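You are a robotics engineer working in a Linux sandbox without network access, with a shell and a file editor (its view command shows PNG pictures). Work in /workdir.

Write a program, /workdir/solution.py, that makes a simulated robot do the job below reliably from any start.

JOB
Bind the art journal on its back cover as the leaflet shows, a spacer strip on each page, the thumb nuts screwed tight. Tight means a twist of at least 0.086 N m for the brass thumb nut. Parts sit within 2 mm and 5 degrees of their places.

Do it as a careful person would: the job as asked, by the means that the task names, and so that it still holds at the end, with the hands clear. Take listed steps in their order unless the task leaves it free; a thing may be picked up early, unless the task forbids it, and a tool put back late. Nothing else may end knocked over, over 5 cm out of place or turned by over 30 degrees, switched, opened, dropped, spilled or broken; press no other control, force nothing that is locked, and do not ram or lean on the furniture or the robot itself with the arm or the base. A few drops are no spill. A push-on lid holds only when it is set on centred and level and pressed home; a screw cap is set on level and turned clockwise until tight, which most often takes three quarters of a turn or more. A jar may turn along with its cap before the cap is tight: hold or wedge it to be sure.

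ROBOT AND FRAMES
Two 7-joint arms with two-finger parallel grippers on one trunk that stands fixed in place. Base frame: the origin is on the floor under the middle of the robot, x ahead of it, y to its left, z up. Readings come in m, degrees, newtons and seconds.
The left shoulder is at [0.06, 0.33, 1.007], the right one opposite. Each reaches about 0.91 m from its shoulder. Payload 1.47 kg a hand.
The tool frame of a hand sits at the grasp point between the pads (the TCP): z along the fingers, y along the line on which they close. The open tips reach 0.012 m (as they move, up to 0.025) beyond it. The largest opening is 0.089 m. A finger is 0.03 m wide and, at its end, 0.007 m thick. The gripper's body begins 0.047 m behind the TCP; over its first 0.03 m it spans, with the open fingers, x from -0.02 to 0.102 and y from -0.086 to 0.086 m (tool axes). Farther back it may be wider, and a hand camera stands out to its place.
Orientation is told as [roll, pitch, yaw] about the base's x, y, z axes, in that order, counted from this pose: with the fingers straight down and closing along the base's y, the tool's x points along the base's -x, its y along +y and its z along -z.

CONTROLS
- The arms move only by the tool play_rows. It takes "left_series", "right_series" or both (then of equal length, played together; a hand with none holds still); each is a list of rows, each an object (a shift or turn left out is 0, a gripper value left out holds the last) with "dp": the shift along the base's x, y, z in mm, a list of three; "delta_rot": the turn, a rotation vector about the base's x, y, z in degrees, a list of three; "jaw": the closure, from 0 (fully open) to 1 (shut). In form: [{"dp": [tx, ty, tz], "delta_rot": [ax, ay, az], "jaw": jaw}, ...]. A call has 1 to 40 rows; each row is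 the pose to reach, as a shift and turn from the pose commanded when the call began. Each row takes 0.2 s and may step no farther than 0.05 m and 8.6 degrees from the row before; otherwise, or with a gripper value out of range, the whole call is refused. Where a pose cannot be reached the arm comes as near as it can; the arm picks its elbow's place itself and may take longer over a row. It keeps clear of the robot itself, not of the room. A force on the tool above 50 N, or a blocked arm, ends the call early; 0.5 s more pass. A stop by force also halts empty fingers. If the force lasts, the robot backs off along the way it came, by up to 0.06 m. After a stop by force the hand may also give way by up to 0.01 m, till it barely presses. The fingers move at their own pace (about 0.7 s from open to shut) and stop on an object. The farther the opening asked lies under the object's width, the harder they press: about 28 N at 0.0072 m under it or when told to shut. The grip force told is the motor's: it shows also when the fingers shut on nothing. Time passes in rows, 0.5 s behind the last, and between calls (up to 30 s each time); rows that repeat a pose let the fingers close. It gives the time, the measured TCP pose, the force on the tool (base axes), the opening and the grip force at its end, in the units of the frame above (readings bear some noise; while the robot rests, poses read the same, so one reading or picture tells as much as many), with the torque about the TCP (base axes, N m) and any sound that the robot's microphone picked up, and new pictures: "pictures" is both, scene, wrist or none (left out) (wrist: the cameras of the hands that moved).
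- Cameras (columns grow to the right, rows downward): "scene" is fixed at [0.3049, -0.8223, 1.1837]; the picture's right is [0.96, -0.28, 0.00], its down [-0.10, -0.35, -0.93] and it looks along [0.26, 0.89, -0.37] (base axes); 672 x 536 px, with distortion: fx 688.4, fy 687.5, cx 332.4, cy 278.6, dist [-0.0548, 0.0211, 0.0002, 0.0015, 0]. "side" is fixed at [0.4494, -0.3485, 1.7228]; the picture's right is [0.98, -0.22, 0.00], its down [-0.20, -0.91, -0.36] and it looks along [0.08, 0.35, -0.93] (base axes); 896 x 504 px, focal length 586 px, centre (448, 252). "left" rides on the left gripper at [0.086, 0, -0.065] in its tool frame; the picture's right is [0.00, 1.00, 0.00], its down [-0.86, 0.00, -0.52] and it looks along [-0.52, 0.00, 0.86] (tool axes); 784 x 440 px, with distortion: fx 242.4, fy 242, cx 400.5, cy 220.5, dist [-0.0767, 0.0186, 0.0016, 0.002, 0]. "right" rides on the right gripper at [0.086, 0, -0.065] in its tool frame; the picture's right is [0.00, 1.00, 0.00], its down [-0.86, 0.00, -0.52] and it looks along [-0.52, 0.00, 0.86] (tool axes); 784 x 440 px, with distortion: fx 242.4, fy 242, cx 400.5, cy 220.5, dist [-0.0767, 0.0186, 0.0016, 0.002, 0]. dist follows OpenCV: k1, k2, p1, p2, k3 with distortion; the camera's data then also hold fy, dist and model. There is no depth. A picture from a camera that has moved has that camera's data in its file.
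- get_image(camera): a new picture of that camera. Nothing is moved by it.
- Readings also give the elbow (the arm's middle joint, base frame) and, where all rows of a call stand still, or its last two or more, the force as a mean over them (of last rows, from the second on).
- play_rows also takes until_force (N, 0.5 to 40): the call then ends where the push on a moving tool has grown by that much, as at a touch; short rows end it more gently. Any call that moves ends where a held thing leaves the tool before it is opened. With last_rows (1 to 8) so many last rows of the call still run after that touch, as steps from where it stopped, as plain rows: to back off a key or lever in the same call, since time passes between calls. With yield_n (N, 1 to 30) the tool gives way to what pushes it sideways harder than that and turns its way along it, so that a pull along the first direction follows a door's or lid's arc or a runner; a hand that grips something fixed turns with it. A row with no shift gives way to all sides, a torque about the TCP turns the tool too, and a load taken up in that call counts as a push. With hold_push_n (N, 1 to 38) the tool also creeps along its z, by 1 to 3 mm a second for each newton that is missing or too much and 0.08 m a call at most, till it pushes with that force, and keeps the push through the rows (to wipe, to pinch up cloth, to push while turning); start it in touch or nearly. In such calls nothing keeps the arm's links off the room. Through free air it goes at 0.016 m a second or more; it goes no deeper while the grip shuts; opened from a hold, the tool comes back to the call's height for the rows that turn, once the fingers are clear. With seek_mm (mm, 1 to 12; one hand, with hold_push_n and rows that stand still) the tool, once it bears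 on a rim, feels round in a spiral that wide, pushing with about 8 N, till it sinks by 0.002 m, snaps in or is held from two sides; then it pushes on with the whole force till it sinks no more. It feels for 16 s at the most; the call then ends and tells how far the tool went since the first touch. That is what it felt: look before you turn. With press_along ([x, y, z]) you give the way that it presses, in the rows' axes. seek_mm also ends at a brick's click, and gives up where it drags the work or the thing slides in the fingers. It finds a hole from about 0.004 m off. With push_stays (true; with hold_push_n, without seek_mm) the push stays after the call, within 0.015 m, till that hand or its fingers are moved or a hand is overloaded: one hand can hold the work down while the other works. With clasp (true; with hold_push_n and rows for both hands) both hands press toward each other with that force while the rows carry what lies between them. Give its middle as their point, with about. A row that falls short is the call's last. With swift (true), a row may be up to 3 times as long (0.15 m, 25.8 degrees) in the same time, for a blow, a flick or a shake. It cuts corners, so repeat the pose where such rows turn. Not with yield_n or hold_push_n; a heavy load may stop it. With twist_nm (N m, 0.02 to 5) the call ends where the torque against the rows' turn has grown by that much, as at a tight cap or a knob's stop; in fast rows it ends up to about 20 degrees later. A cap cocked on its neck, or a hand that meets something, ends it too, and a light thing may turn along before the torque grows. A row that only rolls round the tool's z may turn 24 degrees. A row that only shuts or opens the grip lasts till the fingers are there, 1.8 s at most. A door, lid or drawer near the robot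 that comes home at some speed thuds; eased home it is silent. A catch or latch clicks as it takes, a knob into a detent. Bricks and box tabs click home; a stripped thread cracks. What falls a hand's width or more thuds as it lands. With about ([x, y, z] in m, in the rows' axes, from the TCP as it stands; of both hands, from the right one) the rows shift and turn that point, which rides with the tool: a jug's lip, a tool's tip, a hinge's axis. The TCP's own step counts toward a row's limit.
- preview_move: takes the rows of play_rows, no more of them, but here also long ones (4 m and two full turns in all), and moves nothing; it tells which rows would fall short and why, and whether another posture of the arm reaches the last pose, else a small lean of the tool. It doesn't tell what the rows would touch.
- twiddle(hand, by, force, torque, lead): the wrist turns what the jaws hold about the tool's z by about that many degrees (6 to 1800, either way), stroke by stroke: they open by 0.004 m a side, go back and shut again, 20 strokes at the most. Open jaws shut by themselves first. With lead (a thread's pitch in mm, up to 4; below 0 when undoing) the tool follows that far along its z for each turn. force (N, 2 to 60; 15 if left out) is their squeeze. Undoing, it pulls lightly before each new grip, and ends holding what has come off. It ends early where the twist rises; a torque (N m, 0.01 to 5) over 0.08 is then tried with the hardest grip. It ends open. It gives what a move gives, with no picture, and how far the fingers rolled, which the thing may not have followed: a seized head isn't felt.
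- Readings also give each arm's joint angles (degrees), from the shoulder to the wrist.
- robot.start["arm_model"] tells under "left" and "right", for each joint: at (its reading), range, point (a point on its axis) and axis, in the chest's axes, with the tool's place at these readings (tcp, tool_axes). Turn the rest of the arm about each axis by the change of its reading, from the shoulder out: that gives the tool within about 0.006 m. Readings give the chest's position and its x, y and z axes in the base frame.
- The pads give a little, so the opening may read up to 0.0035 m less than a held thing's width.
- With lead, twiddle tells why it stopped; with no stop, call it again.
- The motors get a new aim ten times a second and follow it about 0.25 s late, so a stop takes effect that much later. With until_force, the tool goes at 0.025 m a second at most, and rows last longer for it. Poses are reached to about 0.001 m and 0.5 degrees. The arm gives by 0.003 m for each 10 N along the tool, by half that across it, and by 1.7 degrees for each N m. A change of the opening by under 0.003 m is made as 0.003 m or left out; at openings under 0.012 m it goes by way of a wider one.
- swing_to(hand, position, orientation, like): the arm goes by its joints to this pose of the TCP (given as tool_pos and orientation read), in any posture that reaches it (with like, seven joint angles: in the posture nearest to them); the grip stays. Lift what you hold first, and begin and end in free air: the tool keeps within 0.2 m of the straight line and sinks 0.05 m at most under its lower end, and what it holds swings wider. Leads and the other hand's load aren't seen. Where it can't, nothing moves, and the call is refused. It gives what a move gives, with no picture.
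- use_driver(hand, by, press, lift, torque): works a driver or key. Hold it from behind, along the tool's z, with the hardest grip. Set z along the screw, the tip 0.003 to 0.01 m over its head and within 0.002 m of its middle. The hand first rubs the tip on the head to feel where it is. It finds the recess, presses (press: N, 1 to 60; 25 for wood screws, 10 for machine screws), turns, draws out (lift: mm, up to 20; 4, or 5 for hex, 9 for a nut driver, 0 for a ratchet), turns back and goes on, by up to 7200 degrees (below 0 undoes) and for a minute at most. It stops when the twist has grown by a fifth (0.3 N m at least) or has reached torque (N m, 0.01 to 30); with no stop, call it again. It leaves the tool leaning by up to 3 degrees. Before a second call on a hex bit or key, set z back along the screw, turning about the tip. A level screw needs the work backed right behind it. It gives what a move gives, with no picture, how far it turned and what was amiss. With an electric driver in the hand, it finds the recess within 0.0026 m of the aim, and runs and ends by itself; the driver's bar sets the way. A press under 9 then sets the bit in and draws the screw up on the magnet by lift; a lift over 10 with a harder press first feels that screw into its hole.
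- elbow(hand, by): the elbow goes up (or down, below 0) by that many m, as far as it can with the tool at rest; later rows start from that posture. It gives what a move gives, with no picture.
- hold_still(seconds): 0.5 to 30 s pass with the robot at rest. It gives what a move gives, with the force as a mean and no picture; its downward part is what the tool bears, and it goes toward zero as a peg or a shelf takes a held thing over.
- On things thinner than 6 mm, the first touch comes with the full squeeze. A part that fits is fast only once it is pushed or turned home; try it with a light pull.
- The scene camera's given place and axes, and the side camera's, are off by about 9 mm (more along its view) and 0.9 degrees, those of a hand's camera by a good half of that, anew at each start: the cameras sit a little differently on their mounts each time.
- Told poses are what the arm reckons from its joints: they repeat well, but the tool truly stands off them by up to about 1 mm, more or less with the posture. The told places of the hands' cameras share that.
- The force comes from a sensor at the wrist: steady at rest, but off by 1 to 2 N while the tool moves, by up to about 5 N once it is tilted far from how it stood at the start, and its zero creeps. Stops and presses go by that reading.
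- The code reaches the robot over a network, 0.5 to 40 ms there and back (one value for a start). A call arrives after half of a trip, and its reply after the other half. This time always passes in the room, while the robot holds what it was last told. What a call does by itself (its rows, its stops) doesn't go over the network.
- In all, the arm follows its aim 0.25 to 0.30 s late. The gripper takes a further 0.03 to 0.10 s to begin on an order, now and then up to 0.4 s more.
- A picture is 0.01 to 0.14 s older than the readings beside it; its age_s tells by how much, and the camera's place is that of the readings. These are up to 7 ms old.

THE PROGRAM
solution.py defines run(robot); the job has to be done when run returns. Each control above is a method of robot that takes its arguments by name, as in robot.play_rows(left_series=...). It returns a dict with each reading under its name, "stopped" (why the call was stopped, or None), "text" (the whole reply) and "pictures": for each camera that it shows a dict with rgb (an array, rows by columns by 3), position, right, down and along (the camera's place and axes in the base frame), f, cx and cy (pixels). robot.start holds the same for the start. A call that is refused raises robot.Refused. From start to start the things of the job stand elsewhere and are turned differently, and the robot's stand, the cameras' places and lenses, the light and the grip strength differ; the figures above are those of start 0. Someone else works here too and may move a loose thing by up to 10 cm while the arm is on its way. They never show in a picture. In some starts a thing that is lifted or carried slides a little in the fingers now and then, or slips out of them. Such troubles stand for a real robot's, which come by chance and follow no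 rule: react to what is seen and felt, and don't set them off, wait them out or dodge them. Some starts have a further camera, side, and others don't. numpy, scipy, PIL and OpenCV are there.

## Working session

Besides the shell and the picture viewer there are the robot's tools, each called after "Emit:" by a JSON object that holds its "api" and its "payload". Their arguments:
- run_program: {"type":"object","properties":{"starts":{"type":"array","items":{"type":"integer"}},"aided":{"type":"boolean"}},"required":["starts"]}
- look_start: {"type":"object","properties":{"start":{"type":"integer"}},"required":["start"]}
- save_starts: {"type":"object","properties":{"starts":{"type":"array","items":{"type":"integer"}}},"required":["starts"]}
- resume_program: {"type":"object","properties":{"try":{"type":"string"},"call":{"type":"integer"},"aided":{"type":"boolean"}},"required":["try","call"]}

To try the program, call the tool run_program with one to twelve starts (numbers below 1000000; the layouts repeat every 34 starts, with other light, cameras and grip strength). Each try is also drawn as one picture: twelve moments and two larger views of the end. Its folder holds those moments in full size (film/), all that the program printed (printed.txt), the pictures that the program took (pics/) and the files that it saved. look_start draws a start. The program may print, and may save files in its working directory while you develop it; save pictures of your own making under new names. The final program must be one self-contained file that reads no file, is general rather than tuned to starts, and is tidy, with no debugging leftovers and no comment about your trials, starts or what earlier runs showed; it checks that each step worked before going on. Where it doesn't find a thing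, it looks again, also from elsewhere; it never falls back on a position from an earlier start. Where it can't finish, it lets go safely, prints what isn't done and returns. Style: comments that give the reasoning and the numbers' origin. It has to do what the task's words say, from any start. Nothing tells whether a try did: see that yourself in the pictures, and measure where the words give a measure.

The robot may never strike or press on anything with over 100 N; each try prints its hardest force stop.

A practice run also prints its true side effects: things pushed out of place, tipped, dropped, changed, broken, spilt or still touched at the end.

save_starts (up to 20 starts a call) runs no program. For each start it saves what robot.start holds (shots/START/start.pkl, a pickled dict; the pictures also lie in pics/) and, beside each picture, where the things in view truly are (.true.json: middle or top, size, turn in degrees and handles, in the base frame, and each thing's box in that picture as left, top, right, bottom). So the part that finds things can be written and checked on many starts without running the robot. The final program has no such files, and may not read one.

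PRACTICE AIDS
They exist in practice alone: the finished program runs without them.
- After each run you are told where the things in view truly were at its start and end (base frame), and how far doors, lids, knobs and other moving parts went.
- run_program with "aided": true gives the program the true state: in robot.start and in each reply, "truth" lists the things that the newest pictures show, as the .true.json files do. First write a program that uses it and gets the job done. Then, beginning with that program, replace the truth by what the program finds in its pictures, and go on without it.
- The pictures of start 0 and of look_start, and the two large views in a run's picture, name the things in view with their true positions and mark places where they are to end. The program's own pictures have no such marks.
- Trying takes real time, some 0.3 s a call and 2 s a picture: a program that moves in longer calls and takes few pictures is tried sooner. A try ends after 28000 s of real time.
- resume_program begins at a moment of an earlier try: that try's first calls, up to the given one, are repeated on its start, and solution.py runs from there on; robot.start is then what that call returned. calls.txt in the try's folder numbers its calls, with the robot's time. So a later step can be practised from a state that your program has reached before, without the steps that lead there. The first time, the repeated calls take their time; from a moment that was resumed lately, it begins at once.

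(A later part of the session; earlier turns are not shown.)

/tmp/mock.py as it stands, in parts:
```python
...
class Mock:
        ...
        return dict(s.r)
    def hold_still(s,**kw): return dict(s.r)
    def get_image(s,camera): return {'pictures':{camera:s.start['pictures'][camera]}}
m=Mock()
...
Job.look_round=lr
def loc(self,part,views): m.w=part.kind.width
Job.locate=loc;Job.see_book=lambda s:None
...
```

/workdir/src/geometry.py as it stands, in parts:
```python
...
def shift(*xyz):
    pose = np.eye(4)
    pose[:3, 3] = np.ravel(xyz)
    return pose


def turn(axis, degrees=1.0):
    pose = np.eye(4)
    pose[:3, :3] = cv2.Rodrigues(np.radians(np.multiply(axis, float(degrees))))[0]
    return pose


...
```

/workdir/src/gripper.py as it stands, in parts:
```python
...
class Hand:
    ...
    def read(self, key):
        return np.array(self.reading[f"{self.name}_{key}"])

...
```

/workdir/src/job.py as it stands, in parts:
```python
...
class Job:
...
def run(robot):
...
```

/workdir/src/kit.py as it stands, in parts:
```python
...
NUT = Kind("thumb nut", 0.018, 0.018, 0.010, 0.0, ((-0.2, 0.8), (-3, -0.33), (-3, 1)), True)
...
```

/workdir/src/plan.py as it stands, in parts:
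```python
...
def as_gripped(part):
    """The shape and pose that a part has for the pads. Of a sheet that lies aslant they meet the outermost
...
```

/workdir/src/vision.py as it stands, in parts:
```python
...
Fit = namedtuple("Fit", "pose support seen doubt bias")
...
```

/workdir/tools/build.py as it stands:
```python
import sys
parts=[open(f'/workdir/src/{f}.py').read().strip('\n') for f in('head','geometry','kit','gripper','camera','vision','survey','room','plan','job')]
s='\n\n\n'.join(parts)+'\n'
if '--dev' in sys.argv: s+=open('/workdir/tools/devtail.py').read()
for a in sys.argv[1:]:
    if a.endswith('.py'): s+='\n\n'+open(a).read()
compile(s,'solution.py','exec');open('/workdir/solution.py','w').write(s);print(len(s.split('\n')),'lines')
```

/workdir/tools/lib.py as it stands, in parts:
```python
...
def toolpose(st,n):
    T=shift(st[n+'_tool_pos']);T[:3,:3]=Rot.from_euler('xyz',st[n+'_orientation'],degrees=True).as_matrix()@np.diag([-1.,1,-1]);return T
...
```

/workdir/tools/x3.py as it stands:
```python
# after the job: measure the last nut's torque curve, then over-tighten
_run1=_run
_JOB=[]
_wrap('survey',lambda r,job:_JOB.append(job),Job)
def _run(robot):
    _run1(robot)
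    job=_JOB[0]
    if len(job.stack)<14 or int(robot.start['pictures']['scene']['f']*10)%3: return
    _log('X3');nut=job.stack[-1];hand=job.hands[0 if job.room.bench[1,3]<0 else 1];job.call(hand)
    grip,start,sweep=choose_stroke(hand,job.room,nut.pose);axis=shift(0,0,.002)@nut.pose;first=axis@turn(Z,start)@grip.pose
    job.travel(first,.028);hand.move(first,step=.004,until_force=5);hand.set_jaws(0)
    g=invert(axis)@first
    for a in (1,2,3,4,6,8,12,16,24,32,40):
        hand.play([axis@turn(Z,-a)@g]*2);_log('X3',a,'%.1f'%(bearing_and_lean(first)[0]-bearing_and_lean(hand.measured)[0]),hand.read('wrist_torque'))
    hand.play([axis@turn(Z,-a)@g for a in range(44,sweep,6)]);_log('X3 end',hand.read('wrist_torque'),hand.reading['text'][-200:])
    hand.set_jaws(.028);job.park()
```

```bash
cd /workdir && cp /tmp/mock.py tools/mock.py && python3 - <<'E'
s=open('/workdir/tools/mock.py').read()
s=s.replace("    def hold_still","""    def swing_to(s,hand,position,orientation,like):
        s.r[hand+'_tool_pos']=position;s.r[hand+'_orientation']=orientation;s.T[hand]=toolpose(s.r,hand);s.r['stopped']=None;s.r['text']='';return dict(s.r)
    def hold_still""")
s=s[:s.index('def loc(')]+'''def loc(self,part,views): m.w=as_gripped(part)[0].width
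Job.locate=loc;Job.see_book=lambda s:np.random.rand()<.7
see_held=lambda v,g,p:Fit(p,0,0,0,0)
def astray(v,kind,around):
    return around@shift(0,0,.02)@turn(Z,np.random.rand()*360)@turn(X,0 if kind is NUT else 20)
see_astray=astray;spine_side=lambda v,k,p:p
_s=Hand.sink
def sink(h,pose):
    _s(h,pose);who=sys._getframe(1).f_code.co_name
    if who=='press_home': return .006 if h.opening>.02 else .0113
    if who=='set_on': return .006
    if who=='thread': return .04
    if who=='ease_down': return .009 if h.opening==.01 else .002
    return .003
Hand.sink=sink
np.random.seed(1)
run(m)
'''
open('/workdir/tools/mock.py','w').write(s)
E
python3 tools/mock.py 2>&1 | grep -v -E '^  #|fit |left ' | cut -c1-160 | tail -70
```

```text
    bench (650.0 -24.0 752.7) yaw 3.0 tip (0.0 0.0)
    mount ('(2.2 4.2 8.9 -0.9 14.0 -0.2)', 355)
    mount ('(5.6 6.0 -0.3 -0.8 0.1 -6.7)', 894)
    held vs grip (-0.0 0.0 -0.0) yaw -0.0 tip (0.0 -0.0) seat (647.8 -24.4 761.2) yaw -90.0 tip (0.0 0.0)
    RUB 2.4
!! SETBACK the blue page does not show flat on the book
Setback: the blue page does not show flat on the book
    LAID (541.7 210.9 757.3) yaw -89.9 tip (0.0 0.0) False
    held vs grip (-0.0 0.0 -0.0) yaw -0.0 tip (0.0 -0.0) seat (647.8 -24.4 761.2) yaw -90.0 tip (0.0 0.0)
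    RUB 2.4
DONE blue page 1
    held vs grip (-0.0 0.0 0.0) yaw -0.0 tip (0.0 -0.0) seat (666.3 -24.4 763.5) yaw -90.0 tip (0.0 0.0)
    RUB 2.4
DONE spacer strip 2
== yellow page (626.2 -260.4 758.3) yaw -89.8 tip (0.0 0.0) right roll 0 pitch 0 off 0 h0 facing -180 cpu 10 wall 9
    held vs grip (-0.0 0.0 -0.0) yaw -0.0 tip (0.0 0.0) seat (647.8 -24.4 766.5) yaw -90.0 tip (0.0 0.0)
    RUB 2.4
DONE yellow page 3
== spacer strip (527.4 -100.9 758.6) yaw -89.8 tip (0.0 0.0) right roll 0 pitch 0 off 0 h0 facing -180 cpu 10 wall 9
    held vs grip (0.0 0.0 0.0) yaw -0.0 tip (0.0 0.0) seat (666.3 -24.4 768.8) yaw -90.0 tip (0.0 0.0)
    RUB 2.4
DONE spacer strip 4
    held vs grip (0.0 0.0 -0.0) yaw -0.0 tip (0.0 -0.0) seat (647.8 -24.4 771.8) yaw -90.0 tip (0.0 0.0)
    RUB 2.4
DONE green page 5
    held vs grip (0.0 -0.0 0.0) yaw -0.0 tip (0.0 -0.0) seat (666.3 -24.4 774.1) yaw -90.0 tip (0.0 0.0)
    RUB 2.4
DONE spacer strip 6
    held vs grip (0.0 0.0 -0.0) yaw -0.0 tip (0.0 -0.0) seat (647.8 -24.4 777.1) yaw -90.0 tip (0.0 0.0)
    RUB 2.4
DONE pink page 7
    held vs grip (0.0 -0.0 0.0) yaw -0.0 tip (0.0 -0.0) seat (666.3 -24.4 779.4) yaw -90.0 tip (0.0 0.0)
    RUB 2.4
DONE spacer strip 8
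== front cover (710.3 -259.8 758.8) yaw -89.8 tip (0.0 0.0) right roll 0 pitch 0 off -20 h10 facing -180 cpu 11 wall 10
    held vs grip (0.0 0.0 -0.0) yaw -0.0 tip (0.0 0.0) seat (647.3 -24.4 782.4) yaw -90.0 tip (0.0 0.0)
    RUB 2.4
DONE front cover 9
== washer (542.1 -289.8 758.0) yaw -90.0 tip (0.0 0.0) right roll 0 pitch 0 off 0 h0 facing -180 cpu 12 wall 11
    held vs grip (-0.0 0.0 -0.0) yaw -0.0 tip (-0.0 0.0) seat (666.4 -66.4 785.4) yaw -90.0 tip (0.0 0.0)
    RUB 2.4
    RUB 1.4
DONE washer 10
== washer (541.9 -229.7 758.1) yaw -90.0 tip (0.0 0.0) right roll 0 pitch 0 off 0 h0 facing -180 cpu 14 wall 12
    held vs grip (0.0 0.0 -0.0) yaw -0.0 tip (-0.0 0.0) seat (666.3 17.6 785.4) yaw -90.0 tip (0.0 0.0)
    RUB 2.4
    RUB 1.4
DONE washer 11
== thumb nut (572.4 -325.6 750.0) yaw -90.0 tip (0.0 0.0) right roll 0 pitch 0 off 0 h0 facing -180 cpu 15 wall 13
    held vs grip (0.0 -0.0 0.0) yaw 0.0 tip (-0.0 0.0) seat (666.4 -66.4 788.4) yaw -60.0 tip (0.0 0.0)
    RUB 2.4
    stroke 0.0 (np.int64(90), 200)
DONE thumb nut 12
== thumb nut (716.2 -11.0 750.8) yaw -89.9 tip (0.0 0.0) right roll -4 pitch 0 off 0 h13 facing -105 cpu 16 wall 15
    held vs grip (0.0 -0.0 -0.0) yaw 0.0 tip (-0.0 0.0) seat (666.3 17.6 788.4) yaw -90.0 tip (0.0 0.0)
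    RUB 2.4
    stroke 0.0 (np.int64(90), 200)
DONE thumb nut 13
The journal is bound.
END cpu 16 wall 15
```

```bash
cd /workdir && python3 tools/build.py --dev tools/x3.py
```

```text
1518 lines
```

Emit:
{"api": "run_program", "payload": {"starts": [0,5,6,11,19,22,23,31,17,8], "aided": true}}

```text
start 0: the simulator could not run this start; take another

start 5: the program ran to its end; ended at 283 s after 116 calls; force stops 0; side effects: none; picture: runs/014_start5/film.png
truly, at the start (base frame, m): blue page middle [0.592, 0.111, 0.76], turned -90.0 degrees; spacer strip middle [0.578, -0.049, 0.758], turned -90.0 degrees; yellow page middle [0.676, -0.361, 0.76], turned -90.0 degrees; spacer strip middle [0.578, -0.201, 0.758], turned -90.0 degrees; green page middle [0.76, 0.111, 0.76], turned -90.0 degrees; spacer strip middle [0.622, -0.049, 0.758], turned -90.0 degrees; pink page middle [0.676, 0.111, 0.76], turned -90.0 degrees; spacer strip middle [0.622, -0.201, 0.758], turned -90.0 degrees; front cover middle [0.76, -0.361, 0.758], turned -90.0 degrees; cream washer middle [0.592, -0.33, 0.758], turned -90.0 degrees; cream washer middle [0.592, -0.39, 0.758], turned -90.0 degrees; brass thumb nut middle [0.547, -0.154, 0.746], turned -91.0 degrees; brass thumb nut middle [0.769, -0.147, 0.755], turned -82.0 degrees; letter y block middle [0.641, -0.503, 0.762], turned -90.0 degrees; letter k block middle [0.641, -0.551, 0.762], turned -90.0 degrees; letter e block middle [0.696, -0.503, 0.762], turned -90.0 degrees
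truly, at the end (base frame, m): blue page middle [0.664, -0.129, 0.761], turned -89.0 degrees; spacer strip middle [0.578, -0.049, 0.758], turned -90.0 degrees; yellow page middle [0.676, -0.361, 0.76], turned -90.0 degrees; spacer strip middle [0.578, -0.201, 0.758], turned -90.0 degrees; green page middle [0.76, 0.111, 0.76], turned -90.0 degrees; spacer strip middle [0.622, -0.049, 0.758], turned -90.0 degrees; pink page middle [0.676, 0.111, 0.76], turned -90.0 degrees; spacer strip middle [0.622, -0.201, 0.758], turned -90.0 degrees; front cover middle [0.76, -0.361, 0.758], turned -90.0 degrees; cream washer middle [0.592, -0.33, 0.758], turned -90.0 degrees; cream washer middle [0.592, -0.39, 0.758], turned -90.0 degrees; brass thumb nut middle [0.547, -0.154, 0.746], turned -91.0 degrees; brass thumb nut middle [0.769, -0.147, 0.755], turned -82.0 degrees; letter y block middle [0.641, -0.503, 0.762], turned -90.0 degrees; letter k block middle [0.641, -0.551, 0.762], turned -90.0 degrees; letter u block middle [0.641, -0.599, 0.762], turned -90.0 degrees
Setback: the right arm was stopped: stopped in row 7 (right hand): the held thing left the tool; the commanded pose is now the measured one
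Setback: the blue page was not gripped
Setback: the blue page cannot be reached
Setback: the blue page cannot be reached
Setback: the blue page cannot be reached
Setback: the blue page cannot be reached
Not done, since the blue page could not be put on. Still to be put on: blue page, spacer strip, yellow page, spacer strip, green page, spacer strip, pink page, spacer strip, front cover, washer, washer, thumb nut, thumb nut.

start 6: the program ran to its end; ended at 1261 s after 550 calls; force stops 0; side effects: none; picture: runs/014_start6/film.png
truly, at the start (base frame, m): blue page middle [0.542, 0.161, 0.76], turned -90.0 degrees; spacer strip middle [0.528, 0.001, 0.758], turned -90.0 degrees; yellow page middle [0.626, -0.311, 0.76], turned -90.0 degrees; spacer strip middle [0.528, -0.151, 0.758], turned -90.0 degrees; green page middle [0.71, 0.161, 0.76], turned -90.0 degrees; spacer strip middle [0.572, 0.001, 0.758], turned -90.0 degrees; pink page middle [0.626, 0.161, 0.76], turned -90.0 degrees; spacer strip middle [0.572, -0.151, 0.758], turned -90.0 degrees; front cover middle [0.71, -0.311, 0.758], turned -90.0 degrees; cream washer middle [0.542, -0.28, 0.758], turned -90.0 degrees; cream washer middle [0.542, -0.34, 0.758], turned -90.0 degrees; brass thumb nut middle [0.706, -0.143, 0.755], turned -129.0 degrees; brass thumb nut middle [0.698, -0.19, 0.755], turned 69.0 degrees; binding board middle [0.626, -0.075, 0.75], turned -90.0 degrees; back cover middle [0.648, -0.075, 0.776], turned -90.0 degrees; letter y block middle [0.591, -0.453, 0.762], turned -90.0 degrees
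truly, at the end (base frame, m): blue page middle [0.648, -0.074, 0.763], turned -91.0 degrees; spacer strip middle [0.667, -0.075, 0.764], turned -91.0 degrees; yellow page middle [0.648, -0.075, 0.768], turned -91.0 degrees; spacer strip middle [0.667, -0.075, 0.769], turned -91.0 degrees; green page middle [0.648, -0.075, 0.773], turned -91.0 degrees; spacer strip middle [0.667, -0.075, 0.775], turned -91.0 degrees; pink page middle [0.648, -0.074, 0.779], turned -90.0 degrees; spacer strip middle [0.667, -0.074, 0.78], turned -90.0 degrees; front cover middle [0.648, -0.074, 0.783], turned -90.0 degrees; cream washer middle [0.667, -0.032, 0.786], turned -91.0 degrees; cream washer middle [0.667, -0.117, 0.786], turned -91.0 degrees; brass thumb nut middle [0.667, -0.032, 0.794], turned 176.0 degrees; brass thumb nut middle [0.667, -0.116, 0.794], turned 35.0 degrees; letter k block middle [0.591, -0.501, 0.762], turned -90.0 degrees; letter y block middle [0.591, -0.453, 0.762], turned -90.0 degrees; letter u block middle [0.591, -0.549, 0.762], turned -90.0 degrees
The journal is bound.

start 11: the program ran to its end; ended at 901 s after 512 calls; force stops 0; side effects: none; picture: runs/014_start11/film.png
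truly, at the start (base frame, m): blue page middle [0.642, 0.261, 0.76], turned -90.0 degrees; spacer strip middle [0.628, 0.101, 0.758], turned -90.0 degrees; yellow page middle [0.726, -0.211, 0.76], turned -90.0 degrees; spacer strip middle [0.628, -0.051, 0.758], turned -90.0 degrees; green page middle [0.81, 0.261, 0.76], turned -90.0 degrees; spacer strip middle [0.672, 0.101, 0.758], turned -90.0 degrees; pink page middle [0.726, 0.261, 0.76], turned -90.0 degrees; spacer strip middle [0.672, -0.051, 0.758], turned -90.0 degrees; front cover middle [0.81, -0.211, 0.758], turned -90.0 degrees; cream washer middle [0.642, -0.18, 0.758], turned -90.0 degrees; cream washer middle [0.642, -0.24, 0.758], turned -90.0 degrees; brass thumb nut middle [0.627, -0.147, 0.755], turned -18.0 degrees; brass thumb nut middle [0.704, 0.146, 0.755], turned -48.0 degrees; binding board middle [0.726, 0.025, 0.75], turned -90.0 degrees; letter y block middle [0.691, -0.353, 0.762], turned -90.0 degrees; back cover middle [0.748, 0.025, 0.776], turned -90.0 degrees
truly, at the end (base frame, m): blue page middle [0.748, 0.025, 0.763], turned -90.0 degrees; spacer strip middle [0.767, 0.026, 0.764], turned -90.0 degrees; yellow page middle [0.747, 0.025, 0.768], turned -90.0 degrees; spacer strip middle [0.767, 0.025, 0.769], turned -90.0 degrees; green page middle [0.748, 0.026, 0.773], turned -90.0 degrees; spacer strip middle [0.767, 0.025, 0.774], turned -90.0 degrees; pink page middle [0.747, 0.026, 0.779], turned -90.0 degrees; spacer strip middle [0.767, 0.026, 0.78], turned -90.0 degrees; front cover middle [0.748, 0.025, 0.783], turned -90.0 degrees; cream washer middle [0.639, 0.261, 0.75], turned 129.0 degrees; cream washer middle [0.767, -0.016, 0.786], turned -134.0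 degrees; brass thumb nut middle [0.627, -0.147, 0.755], turned -18.0 degrees; brass thumb nut middle [0.704, 0.146, 0.755], turned -48.0 degrees; letter u block middle [0.691, -0.449, 0.762], turned -90.0 degrees; letter k block middle [0.691, -0.401, 0.762], turned -90.0 degrees; letter y block middle [0.691, -0.353, 0.762], turned -90.0 degrees
Setback: the front cover lies otherwise than it did
Setback: the right arm was stopped: stopped in row 4 (right hand): the held thing left the tool; the commanded pose is now the measured one
Setback: the washer is not where it was
Setback: the washer is not where it was
Setback: the washer was not gripped
Setback: the washer is not where it was
Setback: the washer was not gripped
Not done, since the washer could not be put on. Still to be put on: washer, thumb nut, thumb nut.

start 19: the program ran to its end; ended at 242 s after 116 calls; force stops 0; side effects: none; picture: runs/014_start19/film.png
truly, at the start (base frame, m): blue page middle [0.592, 0.161, 0.76], turned -90.0 degrees; spacer strip middle [0.578, 0.001, 0.758], turned -90.0 degrees; yellow page middle [0.676, -0.311, 0.76], turned -90.0 degrees; spacer strip middle [0.578, -0.151, 0.758], turned -90.0 degrees; green page middle [0.76, 0.161, 0.76], turned -90.0 degrees; spacer strip middle [0.622, 0.001, 0.758], turned -90.0 degrees; pink page middle [0.676, 0.161, 0.76], turned -90.0 degrees; spacer strip middle [0.622, -0.151, 0.758], turned -90.0 degrees; front cover middle [0.76, -0.311, 0.758], turned -90.0 degrees; cream washer middle [0.592, -0.28, 0.758], turned -90.0 degrees; cream washer middle [0.592, -0.34, 0.758], turned -90.0 degrees; brass thumb nut middle [0.756, -0.005, 0.755], turned 96.0 degrees; brass thumb nut middle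 [0.764, -0.058, 0.755], turned 30.0 degrees; letter y block middle [0.641, -0.453, 0.762], turned -90.0 degrees; binding board middle [0.676, -0.075, 0.75], turned -90.0 degrees; back cover middle [0.698, -0.075, 0.776], turned -90.0 degrees
truly, at the end (base frame, m): blue page middle [0.592, 0.161, 0.76], turned -90.0 degrees; spacer strip middle [0.578, 0.001, 0.758], turned -90.0 degrees; yellow page middle [0.676, -0.311, 0.76], turned -90.0 degrees; spacer strip middle [0.578, -0.151, 0.758], turned -90.0 degrees; green page middle [0.76, 0.161, 0.76], turned -90.0 degrees; spacer strip middle [0.622, 0.001, 0.758], turned -90.0 degrees; pink page middle [0.676, 0.161, 0.76], turned -90.0 degrees; spacer strip middle [0.622, -0.151, 0.758], turned -90.0 degrees; front cover middle [0.76, -0.311, 0.758], turned -90.0 degrees; cream washer middle [0.592, -0.28, 0.758], turned -90.0 degrees; cream washer middle [0.592, -0.34, 0.758], turned -90.0 degrees; brass thumb nut middle [0.756, -0.005, 0.755], turned 96.0 degrees; brass thumb nut middle [0.764, -0.058, 0.755], turned 30.0 degrees; letter k block middle [0.641, -0.501, 0.762], turned -90.0 degrees; letter y block middle [0.641, -0.453, 0.762], turned -90.0 degrees; letter u block middle [0.641, -0.549, 0.762], turned -90.0 degrees
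solution.py:19: RuntimeWarning: invalid value encountered in divide
  return v / np.linalg.norm(v, axis=-1, keepdims=True)
solution.py:507: RuntimeWarning: invalid value encountered in divide
  ahead += [(b - a) / length * 1e-4] * steps
Not done, since not all of the kit was found. Still to be put on: blue page, spacer strip, yellow page, spacer strip, green page, spacer strip, pink page, spacer strip, front cover, washer, washer, thumb nut, thumb nut.
Traceback (most recent call last):
  File "solution.py", line 1495, in run
    try: _run(_Rec(robot))
         ~~~~^^^^^^^^^^^^^
  File "solution.py", line 1508, in _run
    job=_JOB[0]
        ~~~~^^^
IndexError: list index out of range

start 22: the program ran to its end; ended at 496 s after 264 calls; force stops 0; side effects: none; picture: runs/014_start22/film.png
truly, at the start (base frame, m): blue page middle [0.542, 0.311, 0.76], turned -90.0 degrees; spacer strip middle [0.528, 0.151, 0.758], turned -90.0 degrees; yellow page middle [0.626, -0.161, 0.76], turned -90.0 degrees; spacer strip middle [0.528, -0.001, 0.758], turned -90.0 degrees; green page middle [0.71, 0.311, 0.76], turned -90.0 degrees; spacer strip middle [0.572, 0.151, 0.758], turned -90.0 degrees; pink page middle [0.626, 0.311, 0.76], turned -90.0 degrees; spacer strip middle [0.572, -0.001, 0.758], turned -90.0 degrees; front cover middle [0.71, -0.161, 0.758], turned -90.0 degrees; cream washer middle [0.542, -0.13, 0.758], turned -90.0 degrees; cream washer middle [0.542, -0.19, 0.758], turned -90.0 degrees; brass thumb nut middle [0.611, 0.184, 0.755], turned -21.0 degrees; brass thumb nut middle [0.723, -0.01, 0.755], turned -10.0 degrees; letter y block middle [0.591, -0.303, 0.762], turned -90.0 degrees; back cover middle [0.648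, 0.075, 0.776], turned -90.0 degrees; binding board middle [0.626, 0.075, 0.75], turned -90.0 degrees
truly, at the end (base frame, m): blue page middle [0.648, 0.075, 0.763], turned -90.0 degrees; spacer strip middle [0.667, 0.076, 0.764], turned -90.0 degrees; yellow page middle [0.648, 0.075, 0.768], turned -90.0 degrees; spacer strip middle [0.668, 0.076, 0.769], turned -90.0 degrees; green page middle [0.71, 0.311, 0.76], turned -90.0 degrees; spacer strip middle [0.572, 0.151, 0.758], turned -90.0 degrees; pink page middle [0.626, 0.311, 0.76], turned -90.0 degrees; spacer strip middle [0.572, -0.001, 0.758], turned -90.0 degrees; front cover middle [0.71, -0.161, 0.758], turned -90.0 degrees; cream washer middle [0.542, -0.13, 0.758], turned -90.0 degrees; cream washer middle [0.542, -0.19, 0.758], turned -90.0 degrees; brass thumb nut middle [0.611, 0.184, 0.755], turned -21.0 degrees; brass thumb nut middle [0.723, -0.01, 0.755], turned -10.0 degrees; letter u block middle [0.591, -0.399, 0.762], turned -90.0 degrees; type holder middle [0.631, -0.555, 0.761], turned -90.0 degrees; letter k block middle [0.591, -0.351, 0.762], turned -90.0 degrees
Setback: the spacer strip lies otherwise than it did
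Setback: the spacer strip is not where it was
Setback: the spacer strip lies otherwise than it did
Setback: the spacer strip is not where it was
Setback: the spacer strip does not show flat on the book
Setback: the spacer strip is not where it was
Not done, since the spacer strip could not be put on. Still to be put on: spacer strip, green page, spacer strip, pink page, spacer strip, front cover, washer, washer, thumb nut, thumb nut.

start 23: the program ran to its end; ended at 366 s after 178 calls; force stops 0; side effects: none; picture: runs/014_start23/film.png
truly, at the start (base frame, m): blue page middle [0.642, 0.111, 0.76], turned -90.0 degrees; spacer strip middle [0.628, -0.049, 0.758], turned -90.0 degrees; yellow page middle [0.726, -0.361, 0.76], turned -90.0 degrees; spacer strip middle [0.628, -0.201, 0.758], turned -90.0 degrees; green page middle [0.81, 0.111, 0.76], turned -90.0 degrees; spacer strip middle [0.672, -0.049, 0.758], turned -90.0 degrees; pink page middle [0.726, 0.111, 0.76], turned -90.0 degrees; spacer strip middle [0.672, -0.201, 0.758], turned -90.0 degrees; front cover middle [0.81, -0.361, 0.758], turned -90.0 degrees; cream washer middle [0.642, -0.33, 0.758], turned -90.0 degrees; cream washer middle [0.642, -0.39, 0.758], turned -90.0 degrees; brass thumb nut middle [0.744, -0.249, 0.755], turned 169.0 degrees; brass thumb nut middle [0.706, 0.017, 0.755], turned -150.0 degrees
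truly, at the end (base frame, m): blue page middle [0.75, -0.124, 0.773], turned -90.0 degrees; spacer strip middle [0.629, -0.049, 0.758], turned -90.0 degrees; yellow page middle [0.727, -0.361, 0.76], turned -90.0 degrees; spacer strip middle [0.629, -0.201, 0.758], turned -90.0 degrees; green page middle [0.811, 0.111, 0.76], turned -90.0 degrees; spacer strip middle [0.673, -0.049, 0.758], turned -90.0 degrees; pink page middle [0.727, 0.111, 0.76], turned -90.0 degrees; spacer strip middle [0.673, -0.201, 0.758], turned -90.0 degrees; front cover middle [0.811, -0.361, 0.758], turned -90.0 degrees; cream washer middle [0.643, -0.33, 0.758], turned -90.0 degrees; cream washer middle [0.643, -0.39, 0.758], turned -90.0 degrees; brass thumb nut middle [0.745, -0.249, 0.755], turned 169.0 degrees; brass thumb nut middle [0.707, 0.017, 0.755], turned -150.0 degrees; letter y block middle [0.691, -0.503, 0.762], turned -90.0 degrees; letter k block middle [0.691, -0.551, 0.762], turned -90.0 degrees; letter u block middle [0.691, -0.599, 0.762], turned -90.0 degrees
Setback: the blue page does not show flat on the book
Setback: the blue page was not gripped
Setback: the blue page was not gripped
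Setback: the blue page was not gripped
Setback: the blue page was not gripped
Setback: the blue page was not gripped
Not done, since the blue page could not be put on. Still to be put on: blue page, spacer strip, yellow page, spacer strip, green page, spacer strip, pink page, spacer strip, front cover, washer, washer, thumb nut, thumb nut.

start 31: the program did not end by itself; ended at 94 s after 60 calls; force stops 0; side effects: none; picture: runs/014_start31/film.png
truly, at the start (base frame, m): blue page middle [0.542, 0.111, 0.76], turned -90.0 degrees; spacer strip middle [0.528, -0.049, 0.758], turned -90.0 degrees; yellow page middle [0.626, -0.361, 0.76], turned -90.0 degrees; spacer strip middle [0.528, -0.201, 0.758], turned -90.0 degrees; green page middle [0.71, 0.111, 0.76], turned -90.0 degrees; spacer strip middle [0.572, -0.049, 0.758], turned -90.0 degrees; pink page middle [0.626, 0.111, 0.76], turned -90.0 degrees; spacer strip middle [0.572, -0.201, 0.758], turned -90.0 degrees; front cover middle [0.71, -0.361, 0.758], turned -90.0 degrees; cream washer middle [0.542, -0.33, 0.758], turned -90.0 degrees; cream washer middle [0.542, -0.39, 0.758], turned -90.0 degrees; brass thumb nut middle [0.828, 0.143, 0.746], turned -113.0 degrees; brass thumb nut middle [0.68, -0.25, 0.755], turned 66.0 degrees; binding board middle [0.626, -0.125, 0.75], turned -90.0 degrees; back cover middle [0.648, -0.125, 0.776], turned -90.0 degrees; letter y block middle [0.591, -0.503, 0.762], turned -90.0 degrees
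truly, at the end (base frame, m): blue page middle [0.649, -0.125, 0.763], turned -90.0 degrees; spacer strip middle [0.528, -0.049, 0.758], turned -90.0 degrees; yellow page middle [0.626, -0.361, 0.76], turned -90.0 degrees; spacer strip middle [0.528, -0.201, 0.758], turned -90.0 degrees; green page middle [0.71, 0.111, 0.76], turned -90.0 degrees; spacer strip middle [0.572, -0.049, 0.758], turned -90.0 degrees; pink page middle [0.626, 0.111, 0.76], turned -90.0 degrees; spacer strip middle [0.572, -0.201, 0.758], turned -90.0 degrees; front cover middle [0.71, -0.361, 0.758], turned -90.0 degrees; cream washer middle [0.542, -0.33, 0.758], turned -90.0 degrees; cream washer middle [0.542, -0.39, 0.758], turned -90.0 degrees; brass thumb nut middle [0.828, 0.143, 0.746], turned -113.0 degrees; brass thumb nut middle [0.68, -0.25, 0.755], turned 66.0 degrees; back cover middle [0.648, -0.125, 0.776], turned -90.0 degrees; binding board middle [0.626, -0.125, 0.75], turned -90.0 degrees; journal leaflet middle [0.819, -0.125, 0.883], turned -90.0 degrees

start 17: the program ran to its end; ended at 1580 s after 664 calls; force stops 0; side effects: none; picture: runs/014_start17/film.png
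truly, at the start (base frame, m): blue page middle [0.592, 0.161, 0.76], turned -90.0 degrees; spacer strip middle [0.578, 0.001, 0.758], turned -90.0 degrees; yellow page middle [0.676, -0.311, 0.76], turned -90.0 degrees; spacer strip middle [0.578, -0.151, 0.758], turned -90.0 degrees; green page middle [0.76, 0.161, 0.76], turned -90.0 degrees; spacer strip middle [0.622, 0.001, 0.758], turned -90.0 degrees; pink page middle [0.676, 0.161, 0.76], turned -90.0 degrees; spacer strip middle [0.622, -0.151, 0.758], turned -90.0 degrees; front cover middle [0.76, -0.311, 0.758], turned -90.0 degrees; cream washer middle [0.592, -0.28, 0.758], turned -90.0 degrees; cream washer middle [0.592, -0.34, 0.758], turned -90.0 degrees; brass thumb nut middle [0.672, -0.163, 0.755], turned -124.0 degrees; brass thumb nut middle [0.838, -0.35, 0.746], turned 172.0 degrees; letter y block middle [0.641, -0.453, 0.762], turned -90.0 degrees
truly, at the end (base frame, m): blue page middle [0.698, -0.073, 0.763], turned -89.0 degrees; spacer strip middle [0.718, -0.073, 0.775], turned -90.0 degrees; yellow page middle [0.699, -0.073, 0.768], turned -90.0 degrees; spacer strip middle [0.717, -0.073, 0.764], turned -89.0 degrees; green page middle [0.699, -0.073, 0.773], turned -90.0 degrees; spacer strip middle [0.718, -0.073, 0.78], turned -90.0 degrees; pink page middle [0.699, -0.073, 0.779], turned -90.0 degrees; spacer strip middle [0.718, -0.073, 0.769], turned -90.0 degrees; front cover middle [0.699, -0.073, 0.783], turned -90.0 degrees; cream washer middle [0.718, -0.031, 0.786], turned -138.0 degrees; cream washer middle [0.718, -0.115, 0.786], turned -90.0 degrees; brass thumb nut middle [0.718, -0.115, 0.793], turned -155.0 degrees; brass thumb nut middle [0.717, -0.031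, 0.793], turned 169.0 degrees; letter k block middle [0.641, -0.501, 0.762], turned -90.0 degrees; letter y block middle [0.641, -0.453, 0.762], turned -90.0 degrees; letter u block middle [0.641, -0.549, 0.762], turned -90.0 degrees
Setback: the spacer strip does not show flat on the book
Setback: the spacer strip did not go over the posts
The journal is bound.

start 8: the program ran to its end; ended at 1287 s after 537 calls; force stops 1, the hardest at 50 N; side effects: none; picture: runs/014_start8/film.png
truly, at the start (base frame, m): blue page middle [0.592, 0.261, 0.76], turned -90.0 degrees; spacer strip middle [0.578, 0.101, 0.758], turned -90.0 degrees; yellow page middle [0.676, -0.211, 0.76], turned -90.0 degrees; spacer strip middle [0.578, -0.051, 0.758], turned -90.0 degrees; green page middle [0.76, 0.261, 0.76], turned -90.0 degrees; spacer strip middle [0.622, 0.101, 0.758], turned -90.0 degrees; pink page middle [0.676, 0.261, 0.76], turned -90.0 degrees; spacer strip middle [0.622, -0.051, 0.758], turned -90.0 degrees; front cover middle [0.76, -0.211, 0.758], turned -90.0 degrees; cream washer middle [0.592, -0.18, 0.758], turned -90.0 degrees; cream washer middle [0.592, -0.24, 0.758], turned -90.0 degrees; brass thumb nut middle [0.545, -0.091, 0.746], turned 12.0 degrees; brass thumb nut middle [0.59, -0.281, 0.755], turned 168.0 degrees; letter y block middle [0.641, -0.353, 0.762], turned -90.0 degrees; letter k block middle [0.641, -0.401, 0.762], turned -90.0 degrees; binding board middle [0.676, 0.025, 0.75], turned -90.0 degrees
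truly, at the end (base frame, m): blue page middle [0.699, 0.018, 0.763], turned -90.0 degrees; spacer strip middle [0.718, 0.018, 0.764], turned -90.0 degrees; yellow page middle [0.699, 0.018, 0.768], turned -90.0 degrees; spacer strip middle [0.718, 0.018, 0.769], turned -90.0 degrees; green page middle [0.7, 0.018, 0.773], turned -90.0 degrees; spacer strip middle [0.718, 0.018, 0.775], turned -90.0 degrees; pink page middle [0.592, 0.261, 0.759], turned -90.0 degrees; spacer strip middle [0.623, -0.056, 0.758], turned -90.0 degrees; front cover middle [0.76, -0.217, 0.758], turned -90.0 degrees; cream washer middle [0.593, -0.185, 0.758], turned -90.0 degrees; cream washer middle [0.592, -0.245, 0.758], turned -90.0 degrees; brass thumb nut middle [0.545, -0.091, 0.746], turned 12.0 degrees; brass thumb nut middle [0.59, -0.286, 0.755], turned 168.0 degrees; letter u block middle [0.641, -0.449, 0.762], turned -90.0 degrees; letter k block middle [0.641, -0.401, 0.762], turned -90.0 degrees; letter y block middle [0.641, -0.353, 0.762], turned -90.0 degrees
Setback: the left arm was stopped: stopped in row 5 (left hand): the held thing left the tool; the commanded pose is now the measured one
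Setback: the spacer strip did not go over the posts
Setback: the pink page did not go over the posts
Setback: the pink page did not go over the posts
Setback: the left arm was stopped: stopped in row 7 (left hand): the held thing left the tool; the commanded pose is now the measured one
Setback: the pink page did not go over the posts
Setback: the left arm was stopped: stopped in row 6 (left hand): the held thing left the tool; the commanded pose is now the measured one
Setback: the pink page was not gripped
Setback: the pink page lies otherwise than it did
Not done, since the pink page could not be put on. Still to be put on: pink page, spacer strip, front cover, washer, washer, thumb nut, thumb nut.
```

```bash
cd /workdir
for s in 5 6 8 11 17 19 22 23 31; do echo -n "$s: "; tail -1 runs/014_start$s/log.txt | cut -c1-100; done; ls runs/014_start31; cat runs/014_start31/printed.txt | tail -5; echo; grep -v -E "pic |^  #.* n[0-9]+  \(" runs/014_start5/log.txt | tail -n +18 | cut -c1-170 | head -60
```

```text
5: END cpu 115 wall 1073
6: END cpu 111 wall 3984
8: END cpu 121 wall 3725
11: END cpu 137 wall 2355
17: END cpu 118 wall 5020
19: END cpu 95 wall 1035
22: END cpu 113 wall 1436
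23: END cpu 104 wall 1233
31:   #60 t94 r n2  (648.8 -125.9 782.1) F(-0.1 0.0 0.3) Tz0.00 w66.7  
calls.txt
film
film.png
log.txt
pics
printed.txt
solution.py

    fit thumb nut 4 (547.5 -155.1 741.0) yaw -90.3 tip (-0.0 0.0) sup (0.72 0.50 0.97 0.72) b-0.03  TRUE (547 -154) z (740 752) yaw -91.0 tilt 0
    fit thumb nut 4 (768.5 -147.5 750.3) yaw -90.3 tip (-0.0 0.0) sup (0.77 0.75 0.83 0.79) b-0.06  TRUE (769 -147) z (749 761) yaw -82.0 tilt 0
== blue page (592.3 110.0 757.3) yaw -89.9 tip (0.0 0.0) right roll 0 pitch 0 off 0 h0 facing -180 cpu 40 wall 399
    fit back cover 1 (698.0 -125.6 756.9) yaw -90.0 tip (-0.0 0.1) sup (0.78 0.95 0.98 0.98) b0.01  TRUE (698 -125) z (757 795) yaw -90.0 tilt 0
    book True (698.0 -125.6 756.9) yaw -90.0 tip (0.0 0.0)  TRUE (698 -125) z (757 795) yaw -90.0 tilt 0
    fit blue page 1 (592.0 110.6 757.4) yaw -89.9 tip (-0.1 0.1) sup (1.00 0.99 0.98 0.98) b0.01  TRUE (592 111) z (757 762) yaw -90.0 tilt 0
    fit blue page 2 (591.9 110.6 757.7) yaw -89.9 tip (-0.1 0.1) sup (0.99 0.99 0.91 0.98) b-0.03  TRUE (592 111) z (757 762) yaw -90.0 tilt 0
  #52 t80 r n7 until=5 (592.4 110.7 774.1) F(0.1 0.2 0.2) Tz0.00 w68.7  
!! SETBACK the right arm was stopped: stopped in row 7 (right hand): the held thing left the tool; the commanded pose is now the measured one
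      lean 0.78 (699.2 -129.4 779.9) yaw -89.9 tip (-0.8 42.7)
      lean 0.78 (699.5 -128.8 780.0) yaw -90.1 tip (-0.2 42.6)
      lean 0.78 (699.1 -128.9 779.7) yaw 90.2 tip (0.1 -43.0)
      lean 0.48 (699.8 -130.6 768.7) yaw -89.5 tip (9.0 36.8)
      lean 0.78 (699.2 -129.0 779.8) yaw 90.0 tip (0.5 -43.2)
    fit blue page 3 (700.0 -129.3 780.3) yaw 90.3 tip (0.1 -45.8) sup (0.82 0.66 0.99 0.91) b-0.03  TRUE (698 -129) z (760 803) yaw -90.0 tilt 46
    ASTRAY blue page (700.0 -129.3 780.3) yaw 90.3 tip (0.1 -45.8) TRUE (698 -129) z (760 803) yaw -90.0 tilt 46
== blue page (700.0 -129.3 780.3) yaw -89.7 tip (-0.1 45.8) right roll 0 pitch 0 off 0 h0 facing -180 cpu 46 wall 465
    fit blue page 1 (700.4 -129.6 780.8) yaw -89.8 tip (-0.5 45.7) sup (0.99 0.99 0.61 0.72) b-0.01  TRUE (698 -129) z (760 803) yaw -90.0 tilt 46
    fit blue page 2 (700.2 -129.7 780.4) yaw -89.6 tip (-0.1 45.8) sup (0.99 0.83 0.88 0.67) b-0.00  TRUE (698 -129) z (760 803) yaw -90.0 tilt 46
  #72 t122 r n18 until=5 (699.8 -129.9 793.1) F(0.3 0.2 -0.1) Tz0.01 w53.9  
  #74 t126 r n8 until=3 (699.8 -130.2 783.6) F(0.3 0.0 0.4) Tz0.01 w44.7 STOP stopped in row 8 (right hand): the force on the tool changed by as much as  
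    left 1.8
!! SETBACK the blue page was not gripped
      lean 0.89 (664.6 -129.3 761.6) yaw -89.6 tip (0.0 22.6)
      lean 0.89 (664.6 -129.3 761.6) yaw -89.5 tip (0.0 22.8)
      lean 0.89 (664.6 -129.4 761.6) yaw -89.5 tip (0.0 22.7)
      lean 0.89 (664.6 -129.3 761.6) yaw -89.3 tip (0.1 22.6)
      lean 0.89 (664.7 -129.3 761.6) yaw -89.5 tip (0.2 22.6)
    fit blue page 3 (663.5 -129.7 761.1) yaw -89.4 tip (0.2 24.0) sup (0.71 0.96 0.89 0.95) b-0.03  TRUE (664 -129) z (746 775) yaw -89.0 tilt 156
    ASTRAY blue page (663.5 -129.7 761.1) yaw -89.4 tip (0.2 24.0) TRUE (664 -129) z (746 775) yaw -89.0 tilt 156
== blue page (663.5 -129.7 761.1) yaw 90.6 tip (-0.2 -24.0) None cpu 52 wall 526
== blue page (663.5 -129.7 761.1) yaw 90.6 tip (-0.2 -24.0) None cpu 53 wall 528
!! SETBACK the blue page cannot be reached
      lean 0.91 (664.2 -129.1 761.7) yaw -89.2 tip (0.4 23.5)
      lean 0.91 (664.2 -129.1 761.8) yaw -89.1 tip (0.4 23.6)
      lean 0.91 (664.1 -129.1 761.6) yaw -89.1 tip (0.4 23.5)
      lean 0.91 (664.0 -129.0 761.5) yaw -89.2 tip (0.4 23.5)
      lean 0.91 (664.2 -129.2 761.8) yaw -89.2 tip (0.3 23.2)
    fit blue page 3 (663.6 -129.3 761.6) yaw -89.3 tip (0.4 24.1) sup (0.94 0.96 0.84 0.96) b-0.15  TRUE (664 -129) z (746 775) yaw -89.0 tilt 156
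    ASTRAY blue page (663.6 -129.3 761.6) yaw -89.3 tip (0.4 24.1) TRUE (664 -129) z (746 775) yaw -89.0 tilt 156
== blue page (663.6 -129.3 761.6) yaw 90.7 tip (-0.4 -24.1) None cpu 60 wall 556
== blue page (663.6 -129.3 761.6) yaw 90.7 tip (-0.4 -24.1) None cpu 61 wall 557
!! SETBACK the blue page cannot be reached
      lean 0.91 (664.1 -129.1 761.5) yaw -88.9 tip (0.5 23.8)
      lean 0.91 (664.1 -129.2 761.6) yaw -89.0 tip (0.3 23.5)
      lean 0.91 (664.2 -129.2 761.6) yaw -89.1 tip (0.4 23.8)
      lean 0.91 (664.1 -129.2 761.5) yaw -88.9 tip (0.3 23.7)
      lean 0.91 (664.2 -129.2 761.6) yaw -88.9 tip (0.5 23.7)
    fit blue page 3 (663.6 -129.4 761.4) yaw -89.3 tip (0.4 24.3) sup (0.87 0.97 0.88 0.95) b-0.09  TRUE (664 -129) z (746 775) yaw -89.0 tilt 156
    ASTRAY blue page (663.6 -129.4 761.4) yaw -89.3 tip (0.4 24.3) TRUE (664 -129) z (746 775) yaw -89.0 tilt 156
== blue page (663.6 -129.4 761.4) yaw 90.7 tip (-0.4 -24.3) None cpu 106 wall 1027
== blue page (663.6 -129.4 761.4) yaw 90.7 tip (-0.4 -24.3) None cpu 108 wall 1029
!! SETBACK the blue page cannot be reached
      lean 0.91 (664.3 -129.2 762.0) yaw -89.2 tip (0.3 23.6)
      lean 0.91 (664.2 -129.1 762.0) yaw -89.3 tip (0.4 23.4)
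      lean 0.91 (664.2 -129.2 762.0) yaw -89.2 tip (0.4 23.4)
      lean 0.91 (664.1 -129.1 761.9) yaw -89.2 tip (0.5 23.6)
      lean 0.91 (664.0 -129.0 761.7) yaw -89.1 tip (0.6 23.4)
    fit blue page 3 (663.5 -129.4 761.4) yaw -89.2 tip (0.5 24.2) sup (0.88 0.97 0.90 0.95) b-0.05  TRUE (664 -129) z (746 775) yaw -89.0 tilt 156
    ASTRAY blue page (663.5 -129.4 761.4) yaw -89.2 tip (0.5 24.2) TRUE (664 -129) z (746 775) yaw -89.0 tilt 156
```

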